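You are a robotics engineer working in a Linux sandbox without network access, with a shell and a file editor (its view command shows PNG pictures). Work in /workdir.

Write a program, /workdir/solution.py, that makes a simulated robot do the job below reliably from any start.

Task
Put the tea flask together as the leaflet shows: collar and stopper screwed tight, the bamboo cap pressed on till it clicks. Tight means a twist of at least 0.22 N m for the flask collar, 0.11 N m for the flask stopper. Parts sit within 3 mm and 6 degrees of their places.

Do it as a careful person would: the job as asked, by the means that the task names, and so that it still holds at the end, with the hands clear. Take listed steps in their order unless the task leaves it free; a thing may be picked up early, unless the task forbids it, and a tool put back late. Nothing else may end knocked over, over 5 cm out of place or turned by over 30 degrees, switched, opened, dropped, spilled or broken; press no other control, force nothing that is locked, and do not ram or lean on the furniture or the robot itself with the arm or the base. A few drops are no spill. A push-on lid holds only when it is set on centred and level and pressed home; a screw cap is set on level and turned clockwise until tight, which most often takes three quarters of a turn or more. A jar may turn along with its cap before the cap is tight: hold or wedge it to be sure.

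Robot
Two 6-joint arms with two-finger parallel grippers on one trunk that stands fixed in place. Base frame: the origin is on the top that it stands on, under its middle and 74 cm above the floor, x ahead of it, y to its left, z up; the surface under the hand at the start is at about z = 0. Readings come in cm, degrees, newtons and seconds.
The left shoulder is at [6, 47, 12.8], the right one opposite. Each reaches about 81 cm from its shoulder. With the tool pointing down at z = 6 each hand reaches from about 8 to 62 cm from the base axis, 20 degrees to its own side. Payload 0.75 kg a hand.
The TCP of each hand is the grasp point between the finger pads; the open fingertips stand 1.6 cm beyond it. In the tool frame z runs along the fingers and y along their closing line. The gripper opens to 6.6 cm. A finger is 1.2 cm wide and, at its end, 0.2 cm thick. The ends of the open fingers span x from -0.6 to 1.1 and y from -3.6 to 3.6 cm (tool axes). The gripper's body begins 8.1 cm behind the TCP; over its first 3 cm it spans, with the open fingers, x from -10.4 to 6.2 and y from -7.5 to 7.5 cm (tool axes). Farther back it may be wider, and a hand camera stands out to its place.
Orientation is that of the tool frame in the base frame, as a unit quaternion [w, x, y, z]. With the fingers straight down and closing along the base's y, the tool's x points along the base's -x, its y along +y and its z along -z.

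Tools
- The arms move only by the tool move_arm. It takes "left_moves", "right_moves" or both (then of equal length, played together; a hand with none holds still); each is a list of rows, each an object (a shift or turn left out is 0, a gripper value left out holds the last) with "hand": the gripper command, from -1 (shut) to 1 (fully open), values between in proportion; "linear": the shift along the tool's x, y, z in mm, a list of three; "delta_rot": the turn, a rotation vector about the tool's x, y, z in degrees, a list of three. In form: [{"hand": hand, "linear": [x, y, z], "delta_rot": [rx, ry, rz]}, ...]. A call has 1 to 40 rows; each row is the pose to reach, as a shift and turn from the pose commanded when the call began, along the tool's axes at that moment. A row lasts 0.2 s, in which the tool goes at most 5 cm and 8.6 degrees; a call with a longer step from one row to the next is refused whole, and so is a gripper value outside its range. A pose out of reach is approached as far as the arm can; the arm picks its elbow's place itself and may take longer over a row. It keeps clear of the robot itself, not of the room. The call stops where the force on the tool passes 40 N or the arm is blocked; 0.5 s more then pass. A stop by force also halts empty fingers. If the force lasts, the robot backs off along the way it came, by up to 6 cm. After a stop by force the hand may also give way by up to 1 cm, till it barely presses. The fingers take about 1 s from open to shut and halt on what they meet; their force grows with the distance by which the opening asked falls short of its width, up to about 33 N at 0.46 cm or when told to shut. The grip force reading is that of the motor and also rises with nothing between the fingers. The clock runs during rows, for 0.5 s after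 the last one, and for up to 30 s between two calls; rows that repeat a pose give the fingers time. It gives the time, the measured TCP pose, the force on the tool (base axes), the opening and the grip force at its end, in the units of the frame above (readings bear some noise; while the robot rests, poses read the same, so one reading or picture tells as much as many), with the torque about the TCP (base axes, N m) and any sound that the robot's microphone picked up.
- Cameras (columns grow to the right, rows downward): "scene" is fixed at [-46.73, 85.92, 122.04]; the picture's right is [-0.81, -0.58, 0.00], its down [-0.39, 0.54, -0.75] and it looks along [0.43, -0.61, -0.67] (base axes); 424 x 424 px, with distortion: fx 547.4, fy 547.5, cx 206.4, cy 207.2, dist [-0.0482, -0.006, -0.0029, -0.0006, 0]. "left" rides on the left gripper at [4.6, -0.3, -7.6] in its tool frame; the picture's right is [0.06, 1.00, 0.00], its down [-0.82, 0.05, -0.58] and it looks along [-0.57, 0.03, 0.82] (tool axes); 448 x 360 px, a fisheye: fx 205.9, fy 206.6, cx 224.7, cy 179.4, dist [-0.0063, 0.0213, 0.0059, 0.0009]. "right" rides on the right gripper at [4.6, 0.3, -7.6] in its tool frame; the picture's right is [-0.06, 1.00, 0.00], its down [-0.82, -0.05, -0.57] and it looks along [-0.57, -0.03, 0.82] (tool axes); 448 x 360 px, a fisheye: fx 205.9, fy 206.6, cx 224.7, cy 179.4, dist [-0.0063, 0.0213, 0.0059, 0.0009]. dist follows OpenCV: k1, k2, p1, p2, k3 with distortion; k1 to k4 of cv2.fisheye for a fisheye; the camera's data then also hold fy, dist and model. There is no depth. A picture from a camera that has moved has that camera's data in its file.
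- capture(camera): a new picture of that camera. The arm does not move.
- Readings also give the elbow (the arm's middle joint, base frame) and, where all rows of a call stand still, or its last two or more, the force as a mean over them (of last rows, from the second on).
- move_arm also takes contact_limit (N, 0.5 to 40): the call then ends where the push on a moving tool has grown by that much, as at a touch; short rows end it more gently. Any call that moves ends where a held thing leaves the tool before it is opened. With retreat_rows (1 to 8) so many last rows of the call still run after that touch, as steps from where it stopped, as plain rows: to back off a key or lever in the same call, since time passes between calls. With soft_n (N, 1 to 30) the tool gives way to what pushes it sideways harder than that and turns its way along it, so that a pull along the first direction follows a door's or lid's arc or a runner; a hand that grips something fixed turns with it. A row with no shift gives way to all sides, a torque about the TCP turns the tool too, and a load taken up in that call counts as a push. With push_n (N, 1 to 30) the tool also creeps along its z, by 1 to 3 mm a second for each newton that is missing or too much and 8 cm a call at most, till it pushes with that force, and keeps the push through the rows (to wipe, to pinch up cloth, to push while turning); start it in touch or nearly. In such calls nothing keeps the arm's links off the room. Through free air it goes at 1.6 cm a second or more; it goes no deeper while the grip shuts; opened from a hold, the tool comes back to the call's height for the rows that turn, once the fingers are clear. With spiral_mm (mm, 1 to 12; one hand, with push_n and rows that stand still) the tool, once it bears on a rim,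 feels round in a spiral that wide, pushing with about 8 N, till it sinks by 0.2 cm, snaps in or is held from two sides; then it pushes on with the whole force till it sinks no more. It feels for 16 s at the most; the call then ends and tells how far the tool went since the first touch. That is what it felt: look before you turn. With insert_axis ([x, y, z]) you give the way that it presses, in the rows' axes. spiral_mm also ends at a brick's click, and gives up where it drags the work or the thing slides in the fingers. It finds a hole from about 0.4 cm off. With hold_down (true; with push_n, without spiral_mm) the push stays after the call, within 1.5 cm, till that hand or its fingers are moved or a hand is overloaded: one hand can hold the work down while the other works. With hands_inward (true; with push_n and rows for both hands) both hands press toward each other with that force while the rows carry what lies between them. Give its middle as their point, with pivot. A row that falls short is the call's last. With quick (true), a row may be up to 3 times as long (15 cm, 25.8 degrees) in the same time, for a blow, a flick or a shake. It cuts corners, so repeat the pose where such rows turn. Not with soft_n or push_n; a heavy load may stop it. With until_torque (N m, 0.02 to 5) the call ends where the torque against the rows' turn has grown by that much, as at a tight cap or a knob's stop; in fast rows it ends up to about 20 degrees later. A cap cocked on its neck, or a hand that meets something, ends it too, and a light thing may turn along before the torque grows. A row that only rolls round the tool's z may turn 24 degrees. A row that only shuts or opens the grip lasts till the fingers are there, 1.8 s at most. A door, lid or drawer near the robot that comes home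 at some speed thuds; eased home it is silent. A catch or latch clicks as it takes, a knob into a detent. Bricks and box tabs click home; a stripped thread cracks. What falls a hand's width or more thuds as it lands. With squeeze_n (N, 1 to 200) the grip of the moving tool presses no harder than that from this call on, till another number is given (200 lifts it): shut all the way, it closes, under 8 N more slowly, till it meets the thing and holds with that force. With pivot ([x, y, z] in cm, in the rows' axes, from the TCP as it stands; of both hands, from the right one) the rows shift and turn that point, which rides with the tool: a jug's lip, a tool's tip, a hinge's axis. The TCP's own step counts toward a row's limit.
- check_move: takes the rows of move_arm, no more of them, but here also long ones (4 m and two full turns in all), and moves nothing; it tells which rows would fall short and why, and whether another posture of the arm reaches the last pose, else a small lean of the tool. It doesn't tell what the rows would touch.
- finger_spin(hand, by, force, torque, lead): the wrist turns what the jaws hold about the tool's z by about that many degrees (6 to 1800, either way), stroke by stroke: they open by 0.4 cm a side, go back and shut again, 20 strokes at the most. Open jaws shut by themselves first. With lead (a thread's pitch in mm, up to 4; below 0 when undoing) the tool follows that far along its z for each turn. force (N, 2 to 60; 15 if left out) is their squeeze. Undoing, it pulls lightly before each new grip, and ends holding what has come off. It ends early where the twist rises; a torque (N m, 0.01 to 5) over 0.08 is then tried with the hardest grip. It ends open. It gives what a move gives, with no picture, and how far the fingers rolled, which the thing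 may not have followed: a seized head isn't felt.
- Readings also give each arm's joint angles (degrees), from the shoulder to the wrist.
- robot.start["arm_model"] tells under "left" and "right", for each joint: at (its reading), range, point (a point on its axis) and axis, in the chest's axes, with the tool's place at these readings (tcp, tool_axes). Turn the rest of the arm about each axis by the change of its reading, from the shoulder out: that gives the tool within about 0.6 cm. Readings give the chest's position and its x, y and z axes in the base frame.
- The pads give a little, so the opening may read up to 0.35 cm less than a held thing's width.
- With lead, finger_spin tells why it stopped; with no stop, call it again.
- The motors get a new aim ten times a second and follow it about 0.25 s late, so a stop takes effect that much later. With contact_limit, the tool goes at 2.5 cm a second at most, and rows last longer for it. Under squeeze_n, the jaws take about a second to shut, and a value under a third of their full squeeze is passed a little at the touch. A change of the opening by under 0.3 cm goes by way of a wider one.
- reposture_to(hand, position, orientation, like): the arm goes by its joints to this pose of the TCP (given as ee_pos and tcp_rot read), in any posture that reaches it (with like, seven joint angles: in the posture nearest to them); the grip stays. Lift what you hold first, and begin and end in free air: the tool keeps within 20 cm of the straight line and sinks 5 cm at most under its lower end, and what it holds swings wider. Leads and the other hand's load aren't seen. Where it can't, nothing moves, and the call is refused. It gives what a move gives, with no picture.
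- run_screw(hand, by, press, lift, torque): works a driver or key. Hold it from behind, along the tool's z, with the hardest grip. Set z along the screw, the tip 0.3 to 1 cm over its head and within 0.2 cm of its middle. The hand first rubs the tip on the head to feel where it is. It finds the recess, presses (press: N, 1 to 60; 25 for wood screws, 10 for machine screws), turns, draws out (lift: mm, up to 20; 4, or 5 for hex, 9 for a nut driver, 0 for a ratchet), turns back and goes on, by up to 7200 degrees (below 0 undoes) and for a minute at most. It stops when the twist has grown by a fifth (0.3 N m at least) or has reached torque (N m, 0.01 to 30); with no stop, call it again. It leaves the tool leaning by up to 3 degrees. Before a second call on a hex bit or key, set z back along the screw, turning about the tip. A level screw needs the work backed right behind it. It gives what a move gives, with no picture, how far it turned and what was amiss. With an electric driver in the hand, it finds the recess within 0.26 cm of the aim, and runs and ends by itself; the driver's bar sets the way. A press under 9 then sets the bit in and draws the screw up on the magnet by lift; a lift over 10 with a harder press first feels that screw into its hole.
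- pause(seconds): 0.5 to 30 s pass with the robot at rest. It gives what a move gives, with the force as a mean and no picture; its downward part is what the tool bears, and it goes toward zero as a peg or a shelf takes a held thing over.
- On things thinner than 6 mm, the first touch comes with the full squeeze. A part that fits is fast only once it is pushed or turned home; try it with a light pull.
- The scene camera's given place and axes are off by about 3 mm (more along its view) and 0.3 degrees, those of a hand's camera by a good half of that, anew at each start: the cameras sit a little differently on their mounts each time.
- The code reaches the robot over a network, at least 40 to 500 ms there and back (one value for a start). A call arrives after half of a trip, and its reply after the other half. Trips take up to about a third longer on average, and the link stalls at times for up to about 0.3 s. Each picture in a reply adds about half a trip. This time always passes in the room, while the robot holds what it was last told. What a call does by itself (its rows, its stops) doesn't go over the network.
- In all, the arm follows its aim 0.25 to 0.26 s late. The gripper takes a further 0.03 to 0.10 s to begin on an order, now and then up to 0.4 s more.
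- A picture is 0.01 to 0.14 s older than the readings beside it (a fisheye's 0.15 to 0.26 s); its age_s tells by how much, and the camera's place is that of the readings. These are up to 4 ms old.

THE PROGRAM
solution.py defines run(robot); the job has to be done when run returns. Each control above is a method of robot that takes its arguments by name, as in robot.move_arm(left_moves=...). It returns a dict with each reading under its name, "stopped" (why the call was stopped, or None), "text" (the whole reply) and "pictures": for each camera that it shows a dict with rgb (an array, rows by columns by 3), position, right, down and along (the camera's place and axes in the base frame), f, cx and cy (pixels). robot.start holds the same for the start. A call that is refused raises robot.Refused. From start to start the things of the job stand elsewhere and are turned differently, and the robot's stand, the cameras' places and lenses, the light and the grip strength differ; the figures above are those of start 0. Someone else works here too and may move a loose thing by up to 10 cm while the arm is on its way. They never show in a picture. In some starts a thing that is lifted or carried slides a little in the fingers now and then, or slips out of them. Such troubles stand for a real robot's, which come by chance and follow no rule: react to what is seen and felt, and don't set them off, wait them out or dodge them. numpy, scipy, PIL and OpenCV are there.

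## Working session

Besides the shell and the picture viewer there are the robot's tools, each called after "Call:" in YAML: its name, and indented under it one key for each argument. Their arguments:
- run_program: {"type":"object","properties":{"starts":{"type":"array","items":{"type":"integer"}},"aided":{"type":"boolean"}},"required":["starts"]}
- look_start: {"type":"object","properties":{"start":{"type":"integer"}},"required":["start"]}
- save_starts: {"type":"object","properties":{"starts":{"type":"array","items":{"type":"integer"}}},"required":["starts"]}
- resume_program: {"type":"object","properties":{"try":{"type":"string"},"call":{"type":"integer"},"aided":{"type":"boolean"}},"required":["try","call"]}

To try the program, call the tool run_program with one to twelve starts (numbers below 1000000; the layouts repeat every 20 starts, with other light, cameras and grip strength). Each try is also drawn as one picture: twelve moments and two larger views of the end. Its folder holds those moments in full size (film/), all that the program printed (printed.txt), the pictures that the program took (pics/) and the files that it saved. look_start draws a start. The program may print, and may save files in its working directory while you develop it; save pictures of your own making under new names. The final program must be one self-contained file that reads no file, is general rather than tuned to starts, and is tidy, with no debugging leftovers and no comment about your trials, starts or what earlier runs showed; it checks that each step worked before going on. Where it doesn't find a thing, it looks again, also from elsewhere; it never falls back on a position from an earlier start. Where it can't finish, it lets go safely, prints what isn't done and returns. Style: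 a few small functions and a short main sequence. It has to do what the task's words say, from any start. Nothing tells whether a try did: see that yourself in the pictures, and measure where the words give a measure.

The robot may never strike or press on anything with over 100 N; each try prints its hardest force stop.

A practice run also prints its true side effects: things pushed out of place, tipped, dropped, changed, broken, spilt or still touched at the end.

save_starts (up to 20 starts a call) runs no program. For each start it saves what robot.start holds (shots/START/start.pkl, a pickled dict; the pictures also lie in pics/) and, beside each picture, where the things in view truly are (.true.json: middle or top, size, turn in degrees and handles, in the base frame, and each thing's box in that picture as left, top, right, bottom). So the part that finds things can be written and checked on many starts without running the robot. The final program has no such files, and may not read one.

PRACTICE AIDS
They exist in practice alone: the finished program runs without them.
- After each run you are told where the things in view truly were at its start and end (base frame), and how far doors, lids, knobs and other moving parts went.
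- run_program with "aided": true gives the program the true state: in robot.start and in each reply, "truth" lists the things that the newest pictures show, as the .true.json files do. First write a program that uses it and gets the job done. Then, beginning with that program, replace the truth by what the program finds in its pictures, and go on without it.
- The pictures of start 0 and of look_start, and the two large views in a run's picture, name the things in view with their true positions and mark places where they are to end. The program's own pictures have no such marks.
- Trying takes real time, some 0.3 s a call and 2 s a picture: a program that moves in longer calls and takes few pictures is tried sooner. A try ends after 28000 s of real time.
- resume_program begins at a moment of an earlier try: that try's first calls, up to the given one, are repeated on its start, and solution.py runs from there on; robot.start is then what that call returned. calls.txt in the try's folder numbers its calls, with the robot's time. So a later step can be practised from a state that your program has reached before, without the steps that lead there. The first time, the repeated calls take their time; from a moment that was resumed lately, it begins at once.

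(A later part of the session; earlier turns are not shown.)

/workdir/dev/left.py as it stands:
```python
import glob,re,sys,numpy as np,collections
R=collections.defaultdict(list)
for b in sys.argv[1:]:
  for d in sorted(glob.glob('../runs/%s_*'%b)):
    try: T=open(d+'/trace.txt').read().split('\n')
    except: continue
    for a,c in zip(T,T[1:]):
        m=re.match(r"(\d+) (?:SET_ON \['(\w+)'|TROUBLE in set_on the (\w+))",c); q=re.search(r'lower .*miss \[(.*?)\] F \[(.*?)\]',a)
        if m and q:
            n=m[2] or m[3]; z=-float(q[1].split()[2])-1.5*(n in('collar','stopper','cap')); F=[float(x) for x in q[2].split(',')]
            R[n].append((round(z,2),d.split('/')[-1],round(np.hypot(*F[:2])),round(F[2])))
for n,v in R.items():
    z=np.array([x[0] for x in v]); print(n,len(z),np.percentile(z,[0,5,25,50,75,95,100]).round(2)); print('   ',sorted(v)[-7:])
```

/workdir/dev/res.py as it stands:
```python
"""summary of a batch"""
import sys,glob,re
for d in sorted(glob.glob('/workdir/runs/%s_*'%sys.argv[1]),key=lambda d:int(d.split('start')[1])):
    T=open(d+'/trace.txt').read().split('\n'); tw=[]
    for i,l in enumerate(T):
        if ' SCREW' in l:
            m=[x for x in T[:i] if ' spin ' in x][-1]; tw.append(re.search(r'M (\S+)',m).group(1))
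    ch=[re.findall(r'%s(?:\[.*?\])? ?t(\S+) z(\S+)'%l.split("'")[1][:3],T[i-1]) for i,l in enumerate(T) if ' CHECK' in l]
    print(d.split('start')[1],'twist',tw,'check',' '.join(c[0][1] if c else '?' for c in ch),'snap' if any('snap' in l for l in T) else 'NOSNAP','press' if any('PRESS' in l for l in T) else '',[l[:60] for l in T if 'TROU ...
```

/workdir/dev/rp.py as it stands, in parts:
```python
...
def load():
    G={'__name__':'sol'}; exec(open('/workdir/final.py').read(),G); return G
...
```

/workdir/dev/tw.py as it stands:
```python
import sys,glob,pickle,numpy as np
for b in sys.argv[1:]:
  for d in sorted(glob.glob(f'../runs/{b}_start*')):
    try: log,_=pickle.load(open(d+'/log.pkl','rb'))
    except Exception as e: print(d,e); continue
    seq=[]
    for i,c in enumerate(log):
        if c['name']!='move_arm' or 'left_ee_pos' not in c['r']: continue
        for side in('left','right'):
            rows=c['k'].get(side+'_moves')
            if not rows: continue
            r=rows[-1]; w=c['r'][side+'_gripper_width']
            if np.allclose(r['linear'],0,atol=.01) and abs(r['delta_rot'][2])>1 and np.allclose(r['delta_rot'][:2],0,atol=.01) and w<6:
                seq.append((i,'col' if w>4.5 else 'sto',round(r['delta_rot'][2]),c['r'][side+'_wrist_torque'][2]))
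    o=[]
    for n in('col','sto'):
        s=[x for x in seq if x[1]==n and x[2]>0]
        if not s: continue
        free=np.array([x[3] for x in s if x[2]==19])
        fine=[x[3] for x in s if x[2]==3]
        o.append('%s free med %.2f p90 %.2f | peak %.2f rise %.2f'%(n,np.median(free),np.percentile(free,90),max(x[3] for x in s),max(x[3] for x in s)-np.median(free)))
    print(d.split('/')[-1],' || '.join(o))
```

Call:
run_program:
  starts: [400,401,402,403,404,405,406,407,408,409,410,411]

```text
start 400: the program ran to its end; ended at 567 s after 392 calls; force stops 0; side effects: none; picture: runs/043_start400/film.png
truly, at the start (base frame, cm): glass flask middle [21.0, 9.6, 6.0], turned 135.0 degrees; grip sleeve middle [17.0, -2.8, 2.8], turned 36.0 degrees; leaf basket middle [27.7, -7.0, 2.7], turned 118.0 degrees; flask collar middle [38.7, 8.4, 1.5], turned -30.0 degrees; flask stopper middle [32.6, -18.0, 1.2], turned 54.0 degrees; bamboo flask cap middle [14.5, -17.3, 1.7], turned -179.0 degrees; tea flask leaflet middle [48.2, -22.8, 13.3], turned -94.0 degrees; dark wedge middle [31.1, 26.0, 1.9], turned -100.0 degrees; long mould wall middle [40.0, 30.5, 3.6], turned -93.0 degrees; press block middle [23.0, 32.0, 3.1], turned -96.0 degrees; short mould wall middle [32.0, 35.0, 1.8], turned -10.0 degrees
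truly, at the end (base frame, cm): glass flask middle [23.9, 1.1, 6.0], turned 132.0 degrees; grip sleeve middle [23.9, 1.1, 3.8], turned -143.0 degrees; leaf basket middle [23.9, 1.1, 9.5], turned -154.0 degrees; flask collar middle [23.9, 1.1, 12.2], turned -75.0 degrees; bamboo flask cap middle [23.9, 1.1, 14.2], turned 174.0 degrees; press block middle [23.0, 32.0, 3.1], turned -96.0 degrees; dark wedge middle [31.1, 26.0, 1.9], turned -100.0 degrees; long mould wall middle [40.0, 30.5, 3.6], turned -93.0 degrees; iron mould bed middle [31.0, 51.0, 1.9], turned -90.0 degrees; tea flask leaflet middle [48.2, -22.8, 13.3], turned -94.0 degrees
real 715

start 401: the program ran to its end; ended at 567 s after 375 calls; force stops 0; side effects: none; picture: runs/043_start401/film.png
truly, at the start (base frame, cm): glass flask middle [19.3, -14.1, 6.0], turned -177.0 degrees; grip sleeve middle [24.1, -4.1, 2.8], turned 118.0 degrees; leaf basket middle [31.7, -27.6, 2.7], turned 70.0 degrees; flask collar middle [13.1, 16.9, 1.5], turned -177.0 degrees; flask stopper middle [15.5, -6.0, 1.2], turned 22.0 degrees; bamboo flask cap middle [33.3, 13.1, 1.7], turned 157.0 degrees; dark wedge middle [31.1, 46.0, 1.9], turned -100.0 degrees; long mould wall middle [40.0, 50.5, 3.6], turned -93.0 degrees; press block middle [23.0, 52.0, 3.1], turned -96.0 degrees; short mould wall middle [32.0, 55.0, 1.8], turned -10.0 degrees; iron mould bed middle [31.0, 71.0, 1.9], turned -90.0 degrees; steel lock bar middle [42.5, 73.0, 0.5], turned -2.0 degrees; brick mould leaflet middle [59.3, 71.0, 13.3], turned -90.0 degrees
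truly, at the end (base frame, cm): glass flask middle [19.5, 3.2, 6.0], turned -169.0 degrees; grip sleeve middle [19.5, 3.1, 3.8], turned -154.0 degrees; flask collar middle [19.5, 3.2, 12.2], turned 179.0 degrees; bamboo flask cap middle [19.5, 3.2, 14.2], turned 137.0 degrees; dark wedge middle [31.1, 46.0, 1.9], turned -100.0 degrees; press block middle [23.0, 52.0, 3.1], turned -96.0 degrees; short mould wall middle [32.0, 55.0, 1.8], turned -10.0 degrees; long mould wall middle [40.0, 50.5, 3.6], turned -93.0 degrees
real 696

start 402: the program ran to its end; ended at 539 s after 387 calls; force stops 0; side effects: none; picture: runs/043_start402/film.png
truly, at the start (base frame, cm): glass flask middle [23.8, 8.4, 6.0], turned 57.0 degrees; grip sleeve middle [7.0, 15.4, 2.8], turned 31.0 degrees; leaf basket middle [35.6, -3.9, 2.7], turned -149.0 degrees; flask collar middle [40.0, 22.9, 1.5], turned -157.0 degrees; flask stopper middle [23.1, -17.1, 1.2], turned -137.0 degrees; bamboo flask cap middle [26.2, -4.1, 1.7], turned 166.0 degrees; tea flask leaflet middle [56.0, -6.2, 13.3], turned -94.0 degrees; dark wedge middle [31.2, 46.0, 1.9], turned -100.0 degrees; long mould wall middle [40.0, 50.5, 3.6], turned -93.0 degrees; press block middle [23.0, 52.0, 3.1], turned -96.0 degrees; short mould wall middle [32.0, 55.0, 1.8], turned -10.0 degrees
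truly, at the end (base frame, cm): glass flask middle [18.7, 2.9, 6.0], turned 49.0 degrees; grip sleeve middle [18.8, 2.9, 3.8], turned 95.0 degrees; leaf basket middle [18.8, 3.0, 9.5], turned -134.0 degrees; flask collar middle [18.7, 2.9, 12.2], turned 157.0 degrees; bamboo flask cap middle [18.7, 2.9, 14.2], turned 41.0 degrees; press block middle [23.0, 52.0, 3.1], turned -96.0 degrees; long mould wall middle [40.0, 50.5, 3.6], turned -93.0 degrees
real 662

start 403: the program ran to its end; ended at 570 s after 403 calls; force stops 0; side effects: none; picture: runs/043_start403/film.png
truly, at the start (base frame, cm): glass flask middle [28.4, -5.4, 6.0], turned 42.0 degrees; grip sleeve middle [36.8, 26.7, 2.8], turned -46.0 degrees; leaf basket middle [29.2, -26.5, 2.7], turned -71.0 degrees; flask collar middle [20.6, 11.2, 1.5], turned -91.0 degrees; flask stopper middle [38.0, -3.6, 1.2], turned 161.0 degrees; bamboo flask cap middle [24.0, 20.7, 1.7], turned -14.0 degrees; tea flask leaflet middle [52.1, -6.8, 13.3], turned -89.0 degrees
truly, at the end (base frame, cm): glass flask middle [26.1, 0.0, 6.0], turned 45.0 degrees; grip sleeve middle [26.1, 0.0, 3.8], turned -80.0 degrees; flask collar middle [26.1, 0.0, 12.2], turned -99.0 degrees; bamboo flask cap middle [26.1, 0.0, 14.2], turned -28.0 degrees; dark wedge middle [31.2, 46.0, 1.9], turned -100.0 degrees; press block middle [23.0, 52.0, 3.1], turned -96.0 degrees; short mould wall middle [32.0, 55.0, 1.8], turned -10.0 degrees; long mould wall middle [40.0, 50.5, 3.6], turned -93.0 degrees
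real 695

start 404: the program ran to its end; ended at 630 s after 435 calls; force stops 0; side effects: none; picture: runs/043_start404/film.png
truly, at the start (base frame, cm): glass flask middle [16.7, 16.6, 6.0], turned -119.0 degrees; grip sleeve middle [22.7, 6.8, 2.8], turned -92.0 degrees; leaf basket middle [31.6, -6.9, 2.7], turned 133.0 degrees; flask collar middle [41.5, 26.2, 1.5], turned 175.0 degrees; flask stopper middle [31.6, 4.9, 1.2], turned -98.0 degrees; bamboo flask cap middle [21.0, -8.9, 1.7], turned -104.0 degrees; tea flask leaflet middle [53.0, -13.7, 13.3], turned -72.0 degrees; dark wedge middle [31.2, 46.0, 1.9], turned -100.0 degrees; long mould wall middle [40.0, 50.5, 3.6], turned -93.0 degrees; press block middle [23.0, 52.0, 3.1], turned -96.0 degrees; short mould wall middle [32.0, 55.0, 1.8], turned -10.0 degrees
truly, at the end (base frame, cm): glass flask middle [16.6, -1.9, 6.0], turned -130.0 degrees; grip sleeve middle [16.6, -1.9, 3.8], turned -24.0 degrees; leaf basket middle [16.5, -1.9, 9.5], turned 151.0 degrees; flask collar middle [16.6, -1.9, 12.2], turned 124.0 degrees; flask stopper middle [16.6, -1.9, 13.9], turned 154.0 degrees; bamboo flask cap middle [16.6, -1.9, 14.2], turned -23.0 degrees; dark wedge middle [31.2, 46.0, 1.9], turned -100.0 degrees; press block middle [23.0, 52.0, 3.1], turned -96.0 degrees; short mould wall middle [32.0, 55.0, 1.8], turned -10.0 degrees; long mould wall middle [40.0, 50.5, 3.6], turned -93.0 degrees
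Mounting the cap: the cap left the fingers
real 792

start 405: the program ran to its end; ended at 619 s after 423 calls; force stops 0; side effects: none; picture: runs/043_start405/film.png
truly, at the start (base frame, cm): glass flask middle [11.3, -10.9, 6.0], turned 118.0 degrees; grip sleeve middle [4.0, 13.5, 2.8], turned 136.0 degrees; leaf basket middle [16.6, 22.5, 2.7], turned 48.0 degrees; flask collar middle [22.1, 16.1, 1.5], turned -125.0 degrees; flask stopper middle [31.4, 17.9, 1.2], turned 148.0 degrees; bamboo flask cap middle [14.3, 9.8, 1.7], turned 173.0 degrees; tea flask leaflet middle [42.5, -3.1, 13.3], turned -126.0 degrees
truly, at the end (base frame, cm): glass flask middle [18.0, -2.6, 6.0], turned 111.0 degrees; grip sleeve middle [18.0, -2.5, 3.8], turned -159.0 degrees; leaf basket middle [18.0, -2.6, 9.5], turned -93.0 degrees; flask collar middle [18.0, -2.6, 12.2], turned -116.0 degrees; bamboo flask cap middle [18.0, -2.6, 14.2], turned 174.0 degrees; tea flask leaflet middle [42.5, -3.1, 13.3], turned -126.0 degrees
Mounting the basket: the basket is not where it was
real 795

start 406: the program ran to its end; ended at 803 s after 487 calls; force stops 0; side effects: none; picture: runs/043_start406/film.png
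truly, at the start (base frame, cm): glass flask middle [22.8, -16.7, 6.0], turned 66.0 degrees; grip sleeve middle [14.0, 15.1, 2.8], turned 157.0 degrees; leaf basket middle [19.3, -3.0, 2.7], turned -27.0 degrees; flask collar middle [31.6, 15.4, 1.5], turned -92.0 degrees; flask stopper middle [34.3, -6.9, 1.2], turned -105.0 degrees; bamboo flask cap middle [26.7, 5.6, 1.7], turned -131.0 degrees; long mould wall middle [35.0, 55.5, 3.6], turned -93.0 degrees; dark wedge middle [26.2, 51.0, 1.9], turned -100.0 degrees; short mould wall middle [27.0, 60.0, 1.8], turned -10.0 degrees; press block middle [18.0, 57.0, 3.1], turned -96.0 degrees; iron mould bed middle [26.0, 76.0, 1.9], turned -90.0 degrees; brick mould leaflet middle [54.4, 76.0, 13.3], turned -90.0 degrees; steel lock bar middle [37.5, 78.0, 0.5], turned -2.0 degrees
truly, at the end (base frame, cm): glass flask middle [17.2, 2.7, 6.0], turned 98.0 degrees; grip sleeve middle [17.3, 2.8, 3.8], turned 127.0 degrees; leaf basket middle [17.2, 2.8, 9.5], turned 51.0 degrees; flask collar middle [17.2, 2.7, 12.2], turned -126.0 degrees; bamboo flask cap middle [17.2, 2.7, 14.2], turned -109.0 degrees; dark wedge middle [26.2, 51.0, 1.9], turned -100.0 degrees; press block middle [18.0, 57.0, 3.1], turned -96.0 degrees; long mould wall middle [35.0, 55.5, 3.6], turned -93.0 degrees; short mould wall middle [27.0, 60.0, 1.8], turned -10.0 degrees
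Mounting the cap: the cap is not where it was
Mounting the cap: the cap is not where it was
Mounting the cap: the cap is not where it was
real 949

start 407: the program ran to its end; ended at 647 s after 388 calls; force stops 0; side effects: none; picture: runs/043_start407/film.png
truly, at the start (base frame, cm): glass flask middle [19.1, -29.6, 6.0], turned 26.0 degrees; grip sleeve middle [23.3, 19.8, 2.8], turned -64.0 degrees; leaf basket middle [33.0, -18.4, 2.7], turned 16.0 degrees; flask collar middle [37.7, 26.2, 1.5], turned -121.0 degrees; flask stopper middle [32.2, -8.9, 1.2], turned 18.0 degrees; bamboo flask cap middle [30.6, 8.9, 1.7], turned -143.0 degrees; long mould wall middle [40.0, 50.5, 3.6], turned -93.0 degrees; dark wedge middle [31.1, 46.0, 1.9], turned -100.0 degrees; short mould wall middle [32.0, 55.0, 1.8], turned -10.0 degrees; press block middle [23.0, 52.0, 3.1], turned -96.0 degrees; brick mould leaflet middle [59.3, 71.0, 13.3], turned -90.0 degrees; iron mould bed middle [31.0, 71.0, 1.9], turned -90.0 degrees; steel lock bar middle [42.5, 73.0, 0.5], turned -2.0 degrees
truly, at the end (base frame, cm): glass flask middle [18.6, -2.7, 6.0], turned 48.0 degrees; grip sleeve middle [18.6, -2.6, 3.8], turned -82.0 degrees; leaf basket middle [18.5, -2.7, 9.5], turned 36.0 degrees; flask collar middle [18.6, -2.7, 12.2], turned -173.0 degrees; bamboo flask cap middle [18.6, -2.7, 14.2], turned -162.0 degrees; dark wedge middle [31.1, 46.0, 1.9], turned -100.0 degrees; press block middle [23.0, 52.0, 3.1], turned -96.0 degrees; short mould wall middle [32.0, 55.0, 1.8], turned -10.0 degrees; long mould wall middle [40.0, 50.5, 3.6], turned -93.0 degrees
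real 796

start 408: the program ran to its end; ended at 724 s after 302 calls; force stops 0; side effects: none; picture: runs/043_start408/film.png
truly, at the start (base frame, cm): glass flask middle [22.1, -7.1, 6.0], turned -67.0 degrees; grip sleeve middle [24.5, 24.6, 2.8], turned 29.0 degrees; leaf basket middle [25.5, 9.7, 2.7], turned 160.0 degrees; flask collar middle [39.0, 4.7, 1.5], turned 80.0 degrees; flask stopper middle [27.6, -20.1, 1.2], turned -104.0 degrees; bamboo flask cap middle [36.5, -8.1, 1.7], turned -62.0 degrees; tea flask leaflet middle [55.1, 10.5, 13.3], turned -88.0 degrees
truly, at the end (base frame, cm): glass flask middle [18.3, -2.8, 6.0], turned -62.0 degrees; grip sleeve middle [18.3, -2.9, 3.8], turned 5.0 degrees; leaf basket middle [17.2, -2.5, 13.5], turned -168.0 degrees; flask collar middle [39.0, 4.7, 1.5], turned 80.0 degrees; flask stopper middle [27.6, -20.1, 1.2], turned -104.0 degrees; bamboo flask cap middle [36.5, -8.1, 1.7], turned -62.0 degrees; dark wedge middle [31.2, 51.0, 1.9], turned -100.0 degrees; press block middle [23.0, 57.0, 3.1], turned -96.0 degrees
Mounting the basket: the flask is not where it was
Mounting the basket: the basket is nowhere to be seen standing upright
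Mounting the basket: the basket is nowhere to be seen standing upright
Mounting the basket: the basket is nowhere to be seen standing upright
Mounting the basket: the basket is nowhere to be seen standing upright
Mounting the basket: the basket is nowhere to be seen standing upright
Mounting the basket: the basket is nowhere to be seen standing upright
Not done: basket, collar, stopper, cap
real 670

start 409: the program ran to its end; ended at 594 s after 372 calls; force stops 0; side effects: none; picture: runs/043_start409/film.png
truly, at the start (base frame, cm): glass flask middle [7.8, -14.6, 6.0], turned 47.0 degrees; grip sleeve middle [20.5, -9.6, 2.8], turned -49.0 degrees; leaf basket middle [34.1, -6.6, 2.7], turned 1.0 degrees; flask collar middle [18.1, 12.4, 1.5], turned 82.0 degrees; flask stopper middle [19.6, 1.5, 1.2], turned 58.0 degrees; bamboo flask cap middle [32.8, 13.5, 1.7], turned -1.0 degrees; dark wedge middle [31.2, 46.0, 1.9], turned -100.0 degrees; long mould wall middle [40.0, 50.5, 3.6], turned -93.0 degrees; press block middle [23.0, 52.0, 3.1], turned -96.0 degrees; short mould wall middle [32.0, 55.0, 1.8], turned -10.0 degrees; iron mould bed middle [31.0, 71.0, 1.9], turned -90.0 degrees; steel lock bar middle [42.5, 73.0, 0.5], turned -2.0 degrees; brick mould leaflet middle [59.4, 71.0, 13.3], turned -90.0 degrees
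truly, at the end (base frame, cm): glass flask middle [28.2, 0.5, 6.0], turned 26.0 degrees; grip sleeve middle [28.2, 0.6, 3.8], turned -104.0 degrees; leaf basket middle [28.2, 0.4, 9.5], turned 78.0 degrees; flask collar middle [28.2, 0.5, 12.2], turned 79.0 degrees; bamboo flask cap middle [28.2, 0.5, 14.2], turned -14.0 degrees; dark wedge middle [31.2, 46.0, 1.9], turned -100.0 degrees; press block middle [23.0, 52.0, 3.1], turned -96.0 degrees; short mould wall middle [32.0, 55.0, 1.8], turned -10.0 degrees; long mould wall middle [40.0, 50.5, 3.6], turned -93.0 degrees
real 744

start 410: the program ran to its end; ended at 538 s after 382 calls; force stops 0; side effects: none; picture: runs/043_start410/film.png
truly, at the start (base frame, cm): glass flask middle [29.3, 0.5, 6.0], turned 32.0 degrees; grip sleeve middle [17.1, 8.2, 2.8], turned 139.0 degrees; leaf basket middle [20.3, -16.7, 2.7], turned -45.0 degrees; flask collar middle [16.3, -2.7, 1.5], turned -100.0 degrees; flask stopper middle [38.3, -11.1, 1.2], turned -83.0 degrees; bamboo flask cap middle [29.2, -14.4, 1.7], turned -27.0 degrees; tea flask leaflet middle [53.9, -5.9, 13.3], turned -91.0 degrees; dark wedge middle [31.2, 46.0, 1.9], turned -100.0 degrees
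truly, at the end (base frame, cm): glass flask middle [29.1, 0.4, 6.0], turned 30.0 degrees; grip sleeve middle [29.1, 0.4, 3.8], turned 147.0 degrees; leaf basket middle [29.2, 0.4, 9.5], turned -50.0 degrees; flask collar middle [29.1, 0.4, 12.2], turned -114.0 degrees; bamboo flask cap middle [29.1, 0.4, 14.2], turned -15.0 degrees; dark wedge middle [31.2, 46.0, 1.9], turned -100.0 degrees; press block middle [23.0, 52.0, 3.1], turned -96.0 degrees; short mould wall middle [32.0, 55.0, 1.8], turned -10.0 degrees; long mould wall middle [40.0, 50.5, 3.6], turned -93.0 degrees
real 685

start 411: the program ran to its end; ended at 648 s after 408 calls; force stops 0; side effects: none; picture: runs/043_start411/film.png
truly, at the start (base frame, cm): glass flask middle [20.4, -4.3, 6.0], turned 59.0 degrees; grip sleeve middle [23.9, 20.6, 2.8], turned -117.0 degrees; leaf basket middle [39.6, -17.7, 2.7], turned 109.0 degrees; flask collar middle [20.9, 9.9, 1.5], turned -141.0 degrees; flask stopper middle [24.1, -16.7, 1.2], turned -6.0 degrees; bamboo flask cap middle [30.2, 9.7, 1.7], turned -90.0 degrees; tea flask leaflet middle [56.8, -3.3, 13.3], turned -96.0 degrees
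truly, at the end (base frame, cm): glass flask middle [18.7, -2.8, 6.0], turned 62.0 degrees; grip sleeve middle [18.7, -2.9, 3.8], turned -142.0 degrees; leaf basket middle [18.6, -2.8, 9.5], turned 141.0 degrees; flask collar middle [18.7, -2.8, 12.2], turned -111.0 degrees; bamboo flask cap middle [18.7, -2.8, 14.2], turned -108.0 degrees; dark wedge middle [31.1, 46.0, 1.9], turned -100.0 degrees; press block middle [23.0, 52.0, 3.1], turned -96.0 degrees; short mould wall middle [32.0, 55.0, 1.8], turned -10.0 degrees; long mould wall middle [40.0, 50.5, 3.6], turned -93.0 degrees
Mounting the sleeve: the sleeve was moved
real 781
```

```bash
cd /workdir/dev && python res.py 043; python tw.py 043; python scr.py 043 | cut -c1-150; python left.py 043; grep -n -B45 -A12 "TROUBLE" ../runs/043_start408/trace.txt | head -90 | cut -c1-200
```

```text
400 twist ['0.62', '0.25'] check 1.15 6.97 10.75 12.70 12.27 snap  []
401 twist ['0.46', '0.25'] check 1.22 6.90 10.75 12.63 12.38 snap  []
402 twist ['0.49', '0.26'] check 1.15 6.96 10.57 12.66 12.33 snap  []
403 twist ['0.57', '0.24'] check 1.17 7.06 10.78 12.69 12.35 snap  []
404 twist ['0.39', '0.26'] check 1.18 7.11 10.67 12.60 12.35 snap  ['380 TROUBLE in bring the cap left the fingers']
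405 twist ['0.45', '0.26'] check 1.12 6.96 10.74 12.70 12.30 snap  ['93 TROUBLE in pick the basket is not where it was']
406 twist ['0.61', '0.26'] check 1.16 6.95 10.67 12.61 12.38 snap  ['380 TROUBLE in pick the cap is not where it was', '398 TROUBLE in pick the cap is not where it was', '416 TROUBLE in pick the cap is not where it was']
407 twist ['0.60', '0.44'] check 1.14 6.99 10.64 12.65 12.28 snap  []
408 twist [] check 1.15 NOSNAP  ['119 TROUBLE in check the flask is not where it was', '150 TROUBLE in survey the basket is nowhere to be seen stand', '180 TROUBLE in survey the basket is nowhere to be seen stand', '210 TROUBLE in survey the basket is nowhere to be seen stand', '240 TROUBLE in survey the basket is nowhere to be seen stand', '270 TROUBLE in survey the basket is nowhere to be seen stand', '300 TROUBLE in survey the basket is nowhere to be seen stand']
409 twist ['0.55', '0.27'] check 1.20 6.94 10.68 12.69 12.34 snap  []
410 twist ['0.49', '0.27'] check 1.10 6.92 10.71 12.67 12.33 snap press []
411 twist ['0.50', '0.34'] check 1.12 6.92 10.68 12.65 12.26 snap  ['51 TROUBLE in pick the sleeve was moved']
043_start400 col free med 0.06 p90 0.08 | peak 0.62 rise 0.56 || sto free med 0.04 p90 0.07 | peak 0.25 rise 0.21
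043_start401 col free med 0.04 p90 0.07 | peak 0.56 rise 0.52 || sto free med 0.03 p90 0.06 | peak 0.28 rise 0.25
043_start402 col free med 0.05 p90 0.09 | peak 0.49 rise 0.44 || sto free med 0.02 p90 0.05 | peak 0.27 rise 0.25
043_start403 col free med 0.04 p90 0.06 | peak 0.57 rise 0.53 || sto free med 0.03 p90 0.06 | peak 0.24 rise 0.21
043_start404 col free med 0.04 p90 0.07 | peak 0.42 rise 0.38 || sto free med 0.03 p90 0.06 | peak 0.26 rise 0.23
043_start405 col free med 0.05 p90 0.08 | peak 0.45 rise 0.40 || sto free med 0.03 p90 0.06 | peak 0.46 rise 0.43
043_start406 col free med 0.02 p90 0.08 | peak 0.61 rise 0.59 || sto free med 0.03 p90 0.05 | peak 0.26 rise 0.23
043_start407 col free med 0.05 p90 0.09 | peak 0.60 rise 0.55 || sto free med 0.03 p90 0.06 | peak 0.44 rise 0.41
043_start408 
043_start409 col free med 0.05 p90 0.07 | peak 0.55 rise 0.50 || sto free med 0.03 p90 0.05 | peak 0.27 rise 0.24
043_start410 col free med 0.06 p90 0.09 | peak 0.49 rise 0.43 || sto free med 0.03 p90 0.07 | peak 0.27 rise 0.24
043_start411 col free med 0.04 p90 0.06 | peak 0.50 rise 0.46 || sto free med 0.03 p90 0.05 | peak 0.34 rise 0.31
043_start400 col 323+323+102+6=754 M0.53/0.62  | sto 323+211+9=543 M0.23/0.25 16.68(+0.33+0.28) 15.94(+0.02-0.22) 15.83(+0.12-0.17)
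043_start401 col 323+323+88+6=740 M0.56/0.47  | sto 323+211+6=540 M0.24/0.28 16.44(+0.03+0.04) 16.27(+0.12+0.11) 16.06(+0.07+0.06)
043_start402 col 323+323+85+6=737 M0.48/0.49  | sto 323+214+6=543 M0.27/0.26 16.37(+0.06-0.03) 16.11(+0.12-0.05) 16.27(+0.29+0.27)
043_start403 col 323+323+88+6=740 M0.43/0.57  | sto 323+211+6=540 M0.23/0.24 16.08(-0.17-0.32) 15.77(-0.39-0.39) 16.35(+0.37+0.35)
043_start404 col 323+323+88+6=740 M0.42/0.41  | sto 323+213+6=542 M0.25/0.26 16.37(-0.01-0.03) 15.93(-0.24-0.23) 15.98(+0.01-0.02)
043_start405 col 323+323+85+6=737 M0.43/0.45  | sto 323+215+0+10+6=554 M0.26/0.46/0.26 16.40(+0.06+0.00) 15.88(-0.13-0.28) 15.44(-0.42-0.56) 15.80(-0.
043_start406 col 323+323+85+6=737 M0.48/0.61  | sto 323+228+6=557 M0.24/0.26 16.06(-0.27-0.34) 16.20(+0.33+0.04) 16.35(+0.44+0.35)
043_start407 col 323+323+85+6=737 M0.52/0.60  | sto 323+213+9=545 M0.24/0.44 16.24(-0.01-0.16) 16.42(+0.32+0.26) 16.21(+0.22+0.21)
043_start408 
043_start409 col 323+323+85+6=737 M0.45/0.55  | sto 323+211+6=540 M0.25/0.27 16.53(+0.16+0.13) 15.95(+0.13-0.21) 15.85(-0.12-0.15)
043_start410 col 323+323+85+6=737 M0.43/0.49  | sto 323+231+6=560 M0.27/0.27 16.44(+0.14+0.04) 16.15(+0.24-0.01) 15.62(-0.22-0.38)
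043_start411 col 323+323+85+6=737 M0.48/0.50  | sto 304+233+9=546 M0.25/0.34 16.36(+0.05-0.04) 15.79(-0.28-0.38) 16.11(+0.13+0.11)
sleeve 12 [-0.22 -0.22 -0.04  0.03  0.07  0.09  0.12]
    [(0.02, '043_start402', 3, 4), (0.04, '043_start408', 3, 3), (0.07, '043_start404', 1, 4), (0.07, '043_start406', 1, 3), (0.07, '043_start410', 4, 2), (0.07, '043_start411', 3, 5), (0.12, '043_start409', 6, 10)]
basket 12 [-0.1  -0.08 -0.02  0.02  0.08  0.11  0.12]
    [(0.02, '043_start410', 14, 3), (0.03, '043_start411', 1, 4), (0.08, '043_start408', 15, 2), (0.08, '043_start409', 18, 3), (0.1, '043_start405', 16, 3), (0.11, '043_start403', 17, 4), (0.12, '043_start402', 13, 4)]
collar 11 [-0.22 -0.21 -0.19 -0.15 -0.14 -0.12 -0.12]
    [(-0.18, '043_start406', 1, 16), (-0.15, '043_start403', 6, 13), (-0.15, '043_start404', 1, 14), (-0.14, '043_start400', 1, 12), (-0.13, '043_start410', 12, 14), (-0.12, '043_start401', 2, 16), (-0.12, '043_start411', 13, 11)]
stopper 11 [-0.15 -0.15 -0.12 -0.08 -0.04 -0.02 -0.01]
    [(-0.08, '043_start409', 12, 13), (-0.08, '043_start410', 9, 15), (-0.07, '043_start403', 7, 16), (-0.06, '043_start402', 12, 12), (-0.03, '043_start401', 14, 12), (-0.02, '043_start406', 7, 17), (-0.01, '043_start405', 14, 13)]
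cap 11 [-0.47 -0.42 -0.33 -0.3  -0.25 -0.2  -0.2 ]
    [(-0.31, '043_start411', 1, 16), (-0.3, '043_start407', 9, 13), (-0.26, '043_start404', 5, 14), (-0.26, '043_start405', 7, 14), (-0.24, '043_start401', 6, 16), (-0.21, '043_start410', 8, 12), (-0.2, '043_start402', 4, 18)]
19-38   settle r 1 [17.84 -3.23 11.14] miss [ 0.06 -0.04 -0.3  -0.43  0.19 -0.08] lag [0.08 0.08 0.74]
20-42   lower r 4 [17.84 -3.23  7.64] miss [-0.09 -0.09 -2.01 -0.43 -0.09  0.23] F [0.7, 2.1, 12.6]
21-43 SET_DOWN [] 8 calls t=72
22-47   see l [78] sle[23.8 24.7]
23-49       learn [-0.2   0.42 -0.11 -0.27 -0.13  0.13]
24-50       learn [ 0.28 -0.49  0.23  0.2   0.08 -0.11]
25-51       learn [-0.18 -0.02 -0.17  0.07 -0.11 -0.12]
26-52   settle l 4 [23.84 24.73  7.96] miss [ 0.08  0.04 -0.02 -0.1  -0.11 -0.18] lag [-0.11 -0.1  -0.06]
27-53   see l [76] sle[23.7 24.8]
28-58   lower l 5 [23.65 24.79  4.8 ] miss [ 0.    0.16 -0.1   0.18  0.23  0.32] F [1.7, -0.9, 4.6]
29-59   grip l 5.76 [23.64 24.65  4.86]
30-59 PICK ['sleeve'] 14 calls t=106
31-59   route [[23.6, 24.6, 12.9], [24.6, 12.8, 12.9], [25.5, 0.9, 12.9]]
32-63   see l [137, 39, 39, 50, 53] fla[17.9 -2.8] bas[25.2  9.8] col[38.8  4.8] cap[36.4 -8. ] sle t1.6 z13.80
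33-63 BRING ['sleeve'] 4 calls t=113
34-64       learn [-0.22  0.28  1.63 -2.03  0.19  0.08]
35-65       learn [ 0.31 -0.2   0.4  -0.35 -0.28  0.26]
36-66       learn [-0.1   0.04 -0.9   0.96 -0.02 -0.24]
37-67   settle l 4 [17.81 -2.99 17.82] miss [ 0.04  0.04  0.13  0.14 -0.15  0.09] lag [-0.12  0.03  1.08]
38-68   see l [72, 53] fla[17.9 -2.8] sle t0.8 z12.43
39-79   lower l 11 [17.87 -2.95  6.47] miss [ 0.03 -0.02 -0.04  0.43  0.03  0.07] F [0.4, -3.3, 3.4]
40-80 SET_ON ['sleeve'] 17 calls t=140
41-83   see l [100, 71, 51] fla[17.9 -2.8] sle t0.9 z1.15 col[38.5  4.8]
42-83 CHECK ['sleeve'] 3 calls t=144
43-85 MOUNT ['sleeve'] 67 calls t=149
44-85 station basket [17.88 -2.78] 2.0
45-87   see l [96, 61] bas[25.1  9.8] col[38.6  4.9]
46-89       learn [-0.06  0.5  -0.91  1.13  0.09  0.18]
47-90       learn [ 0.16 -0.67  0.01  0.16  0.01 -0.29]
48-91   settle l 3 [25.08  9.78  7.68] miss [-0.08 -0.01 -0.05 -0.17  0.   -0.15] lag [-0.02 -0.14  0.18]
49-92   see l [96, 34] bas[25.   9.9] col[38.5  4.9]
50-97   lower l 5 [25.04  9.86  5.2 ] miss [-0.05 -0.03  0.1   0.12  0.08  0.02] F [1.8, -2.4, 3.9]
51-98   grip l 3.88 [25.09 10.09  4.9 ]
52-98 PICK ['basket'] 13 calls t=170
53-98   route [[25.1, 10.1, 12.9], [25.2, 5.5, 12.9], [25.4, 0.9, 12.9]]
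54-102   see l [96, 59, 58, 60, 45] fla[17.9 -2.9] sle t0.5 z1.16 col[38.7  4.8] cap[36.4 -7.9] bas t0.4 z14.74
55-102 BRING ['basket'] 4 calls t=176
56-103       learn [-0.24  0.37  0.48 -0.92  0.35 -0.13]
57-104       learn [ 0.06 -0.1   1.16 -1.12 -0.46  0.23]
58-105       learn [ 0.08  0.06 -0.03 -0.14 -0.33 -0.26]
59-106   settle l 4 [17.97 -2.56 17.82] miss [ 0.04 -0.08  0.08  0.11 -0.27  0.31] lag [-0.11  0.19  1.79]
60-107   see l [45, 54, 49] fla[18.  -2.9] sle t0.2 z1.17 bas t0.9 z12.84
61-115   lower l 8 [17.95 -2.54 13.87] miss [-0.02  0.02 -0.08  0.48  0.13  0.16] F [3.2, -14.7, 1.5]
62-116 SET_ON ['basket'] 14 calls t=197
63-119   see l [50] col[38.7  4.8]
64:119 TROUBLE in check the flask is not where it was
65-122 LET_GO [] 3 calls t=205
66:150 TROUBLE in survey the basket is nowhere to be seen standing upright
67-152 LET_GO [] 2 calls t=299
68:180 TROUBLE in survey the basket is nowhere to be seen standing upright
69-182 LET_GO [] 2 calls t=384
70:210 TROUBLE in survey the basket is nowhere to be seen standing upright
71-212 LET_GO [] 2 calls t=470
72:240 TROUBLE in survey the basket is nowhere to be seen standing upright
73-242 LET_GO [] 2 calls t=555
74:270 TROUBLE in survey the basket is nowhere to be seen standing upright
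75-272 LET_GO [] 2 calls t=639
76:300 TROUBLE in survey the basket is nowhere to be seen standing upright
77-302 LET_GO [] 2 calls t=724
```

View /workdir/runs/043_start408/film.png

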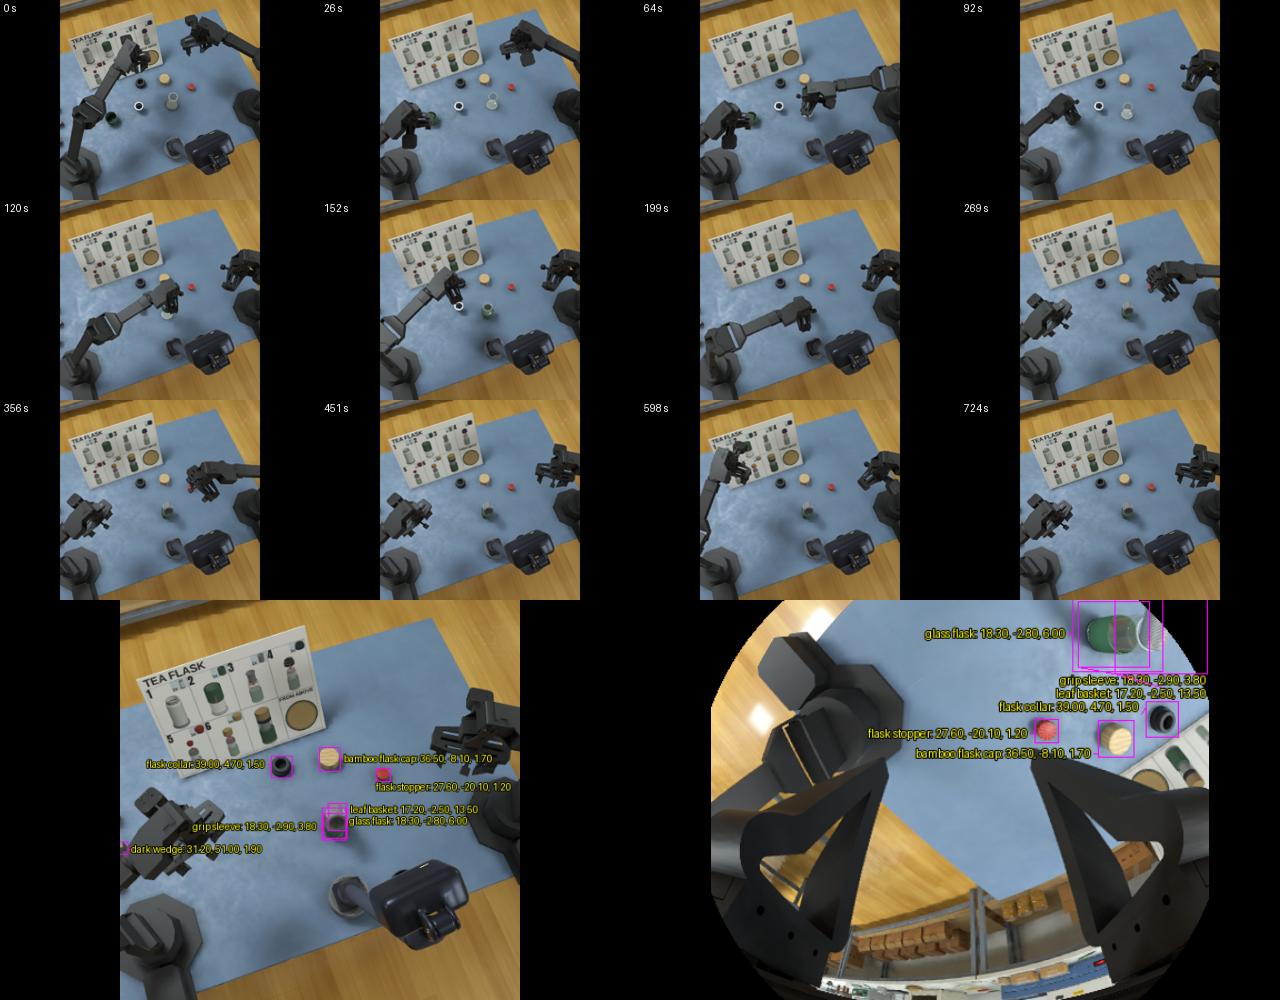

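```bash
cd /workdir/dev && cat > v408.py <<'E'
import pickle,numpy as np,cv2
L,_=pickle.load(open('../runs/043_start408/log.pkl','rb'))
ims=[]
for i in range(98,135):
    c=L[i]; r=c['r']
    if i<123: print(i,c['name'],r.get('left_ee_pos'),r.get('left_force'),r.get('left_gripper_width'),r.get('heard'),r.get('time_s'))
    if c['name']=='capture':
        p=list(r['pictures'].values())[0]; im=cv2.resize(p['rgb'][...,::-1].copy(),None,fx=1.4,fy=1.4); cv2.putText(im,str(i),(5,25),0,1,(0,0,255),2); ims.append(im)
while len(ims)%3: ims.append(ims[0]*0)
cv2.imwrite('v408.png',np.vstack([np.hstack(ims[i:i+3]) for i in range(0,min(len(ims),6),3)]))
E
python v408.py; ls ../runs/043_start408/film; grep -n -B6 -A3 "TROUBLE" ../runs/043_start406/trace.txt | cut -c1-220
```

```text
98 move_arm [25.0, 8.88, 5.02] [-1.9, 2.8, 1.7] 3.88 None 169.7
99 move_arm [24.63, 9.64, 12.51] [0.9, -1.9, -5.7] 3.88 None 171.8
100 move_arm [25.3, 0.04, 13.58] [-6.7, 14.3, -4.6] 3.88 None 173.8
101 move_arm [24.93, 0.12, 19.65] [-6.8, 16.2, -6.2] 3.88 None 175.5
102 capture None None None None None
103 move_arm [17.66, -4.03, 17.34] [2.7, -9.0, 4.8] 3.88 None 179.4
104 move_arm [17.36, -3.55, 16.66] [4.7, -19.3, 3.4] 3.88 None 181.7
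105 move_arm [17.34, -3.71, 17.87] [5.5, -20.7, 4.7] 3.88 None 184.2
106 move_arm [17.38, -3.57, 17.76] [5.1, -21.6, 4.3] 3.88 None 186.5
107 capture None None None None None
108 move_arm [17.5, -3.6, 17.35] [5.0, -20.0, 5.2] 3.88 None 188.0
109 move_arm [17.37, -3.66, 16.53] [5.9, -21.8, 4.5] 3.88 None 189.1
110 move_arm [17.33, -3.62, 15.86] [5.2, -21.3, 3.8] 3.88 None 190.2
111 move_arm [17.32, -3.68, 15.49] [4.2, -19.1, 3.3] 3.88 None 191.3
112 move_arm [17.39, -3.56, 14.89] [3.9, -17.8, 1.9] 3.88 None 192.4
113 move_arm [17.4, -3.54, 14.22] [4.6, -19.1, 2.1] 3.88 None 193.4
114 move_arm [17.44, -3.63, 14.16] [3.7, -15.4, 3.3] 3.88 None 194.4
115 move_arm [17.42, -3.65, 14.01] [3.2, -14.7, 1.5] 3.88 None 195.3
116 move_arm [17.32, -3.59, 14.03] [0.1, 0.0, -2.5] 6.57 None 196.6
117 move_arm [17.16, -3.26, 15.4] [0.4, -1.4, -6.6] 6.58 None 197.9
118 move_arm [10.94, 1.54, 17.24] [2.9, -15.9, 2.1] 6.58 None 199.4
119 capture None None None None None
120 move_arm [10.9, 1.94, 20.15] [-2.1, 10.7, -6.0] 6.58 None 201.2
121 move_arm [13.13, 27.35, 28.44] [2.3, -7.1, 4.4] 6.58 None 204.1
122 move_arm [13.13, 27.37, 28.43] [1.4, -6.7, 5.1] 6.58 None 205.2
00_0s.png
01_26s.png
02_64s.png
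03_92s.png
04_120s.png
05_152s.png
06_199s.png
07_269s.png
08_356s.png
09_451s.png
10_598s.png
11_724s.png
178-371 SCREW ['stopper'] 57 calls t=556
179-376   see r [53, 46, 48] sle t0.4 z1.18 col t1.5 z10.70 sto t0.3 z12.61
180-376 CHECK ['stopper'] 2 calls t=564
181-378 MOUNT ['stopper'] 107 calls t=571
182-378 station cap [17.39  2.97] 2.5
183-380   see l [44, 28, 25] sle t0.4 z1.18 col t1.5 z10.69 sto t0.5 z12.60
184:380 TROUBLE in pick the cap is not where it was
185-382 LET_GO [] 2 calls t=579
186-396   see l [56, 49, 42] sle t0.4 z1.17 col t1.4 z10.69 sto t0.5 z12.58
187-396   see l [45, 19] sle t0.4 z1.17 col t1.5 z10.69
--
189-396   see r [18, 57, 50, 40] fla[17.6  2.9] sle t0.4 z1.18 col t1.4 z10.70 sto t0.3 z12.60
190-396   see r [14, 38, 27, 22, 64] fla[17.5  2.9] sle t0.4 z1.19 col t1.3 z10.70 sto t0.4 z12.61 cap[26.9  6.1]
191-396   see r [65] cap[26.9  6. ]
192-396 SURVEY ['cap'] 14 calls t=607
193-396 station cap [17.5   2.94] 2.5
194-398   see l [47, 29, 27] sle t0.4 z1.19 col t1.4 z10.71 sto t0.6 z12.62
195:398 TROUBLE in pick the cap is not where it was
196-400 LET_GO [] 2 calls t=626
197-414   see l [54, 49, 42] sle t0.5 z1.19 col t1.4 z10.71 sto t0.5 z12.61
198-414   see l [42, 18] sle t0.5 z1.19 col t1.4 z10.71
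--
200-414   see r [20, 57, 50, 43, 63] fla[17.5  3. ] sle t0.5 z1.20 col t1.4 z10.72 sto t0.4 z12.63 cap[26.9  6.1]
201-414   see r [12, 36, 26, 20, 64] fla[17.5  3. ] sle t0.5 z1.20 col t1.3 z10.72 sto t0.5 z12.62 cap[26.9  6.1]
202-414   see r [65] cap[26.9  6.1]
203-414 SURVEY ['cap'] 14 calls t=654
204-414 station cap [17.45  2.97] 2.5
205-416   see l [44, 29, 26] sle t0.5 z1.21 col t1.4 z10.72 sto t0.7 z12.63
206:416 TROUBLE in pick the cap is not where it was
207-418 LET_GO [] 2 calls t=672
208-432   see l [52, 49, 42] sle t0.5 z1.20 col t1.3 z10.72 sto t0.7 z12.62
209-432   see l [44, 19] sle t0.5 z1.20 col t1.4 z10.72
```

View /workdir/dev/v408.png

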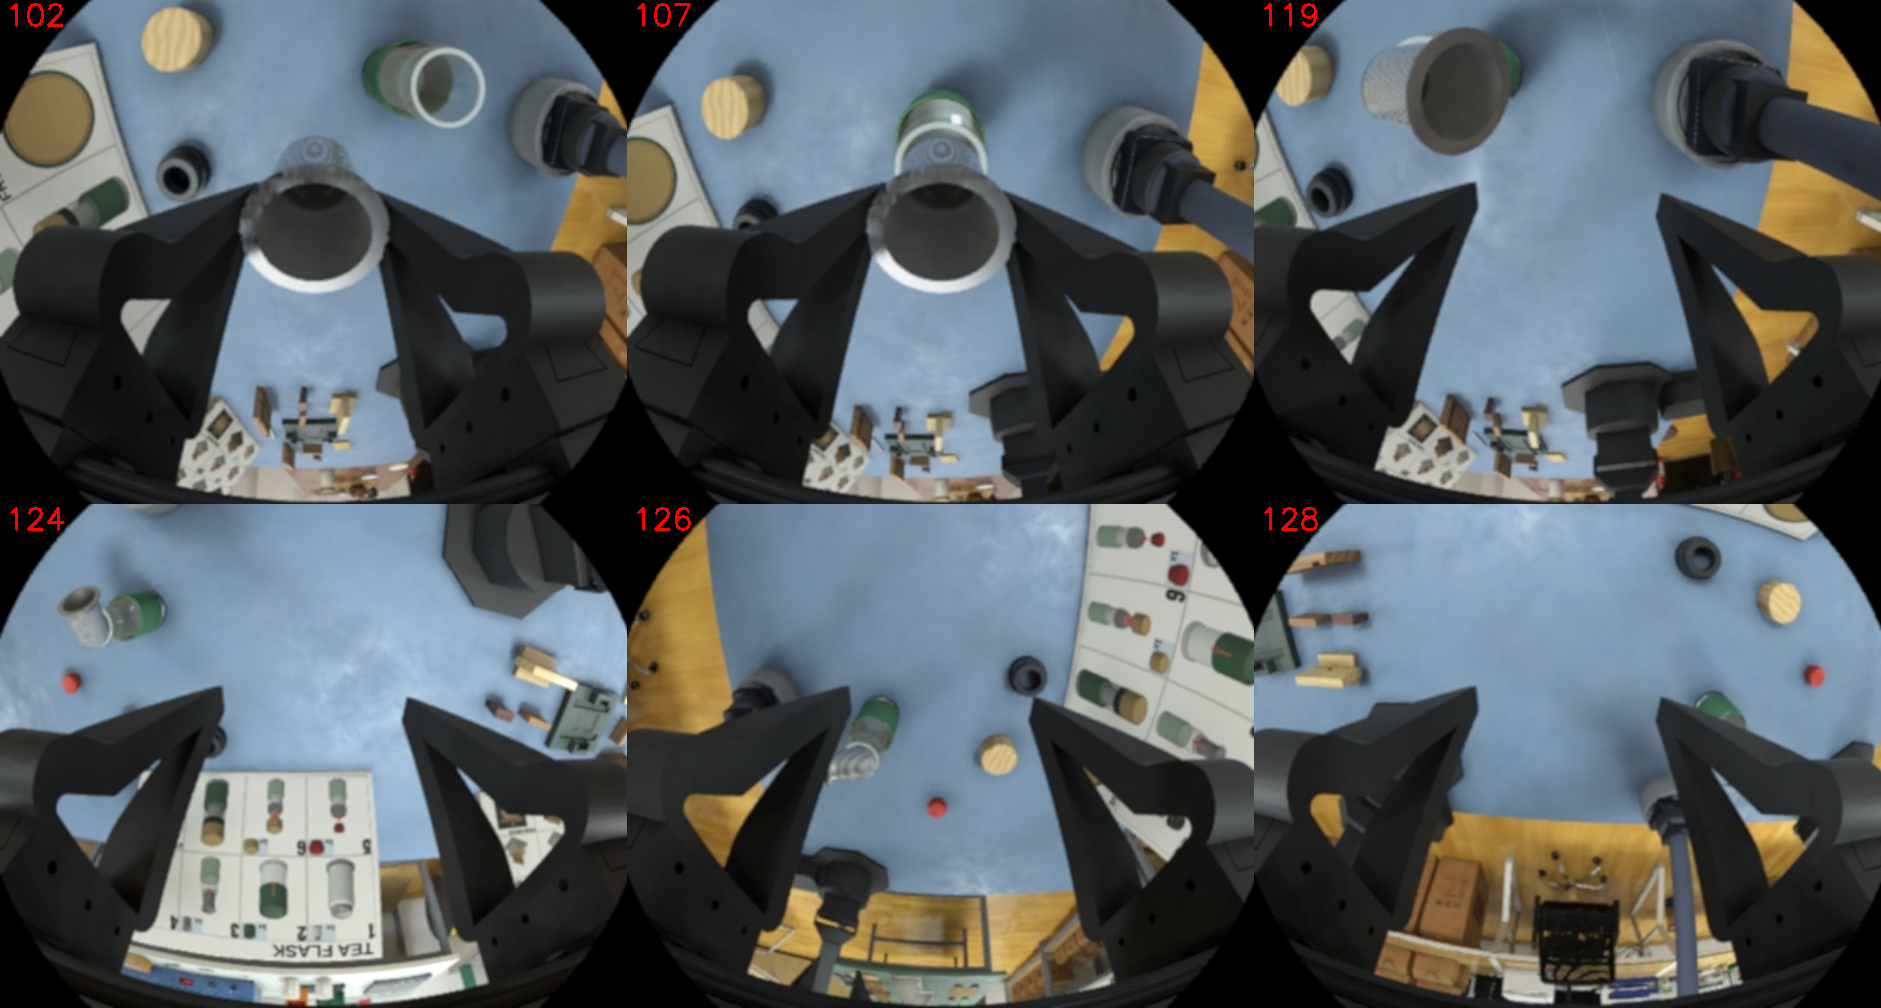

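```bash
cd /workdir && cat > solution.py <<'E'
import numpy as np, cv2
def run(robot):
    ims=[]
    def shot():
        for cam in ('left','scene'):
            r=robot.capture(camera=cam); p=r['pictures'][cam]['rgb'][...,::-1]
            if cam=='scene': p=cv2.resize(p[130:310,130:354].copy(),(448,360))
            ims.append(p)
            for t in r.get('truth') or []:
                if cam=='left' and ('basket' in t['name'] or 'glass' in t['name']): print(len(ims),t['name'],t['centre'],t.get('tilt'))
    shot()
    r=robot.move_arm(left_moves=[dict(hand=1,linear=[0,0,0],delta_rot=[0,0,0])]); print(r['left_ee_pos'],r['left_gripper_width'])
    shot()
    r=robot.move_arm(left_moves=[dict(linear=[0,0,-10],delta_rot=[0,0,0]),dict(linear=[0,0,-20],delta_rot=[0,0,0])]); print(r['left_ee_pos'])
    shot()
    r=robot.move_arm(left_moves=[dict(linear=[0,0,-15],delta_rot=[0,0,0]),dict(linear=[0,0,-30],delta_rot=[0,0,0])]); print(r['left_ee_pos'])
    shot()
    cv2.imwrite('seq.png',np.vstack([np.hstack(ims[0::2]),np.hstack(ims[1::2])]))
E
sed -n 113,120p runs/043_start408/calls.txt | cut -c1-150
cd dev && cat > v406.py <<'E'
import pickle,numpy as np,cv2
L,_=pickle.load(open('../runs/043_start406/log.pkl','rb'))
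ims=[]
for i in (380,398,416,434):
    c=L[i]; r=c['r']
    if c['name']=='capture':
        p=list(r['pictures'].values())[0]; im=cv2.resize(p['rgb'][...,::-1].copy(),None,fx=1.2,fy=1.2); cv2.putText(im,str(i),(5,25),0,1,(0,0,255),2); ims.append(im)
cv2.imwrite('v406.png',np.hstack(ims))
E
python v406.py
```

```text
113 193.4 s move_arm
114 194.4 s move_arm
115 195.3 s move_arm
116 196.6 s move_arm
117 197.9 s move_arm
118 199.4 s move_arm
119 199.6 s capture
120 201.2 s move_arm
```

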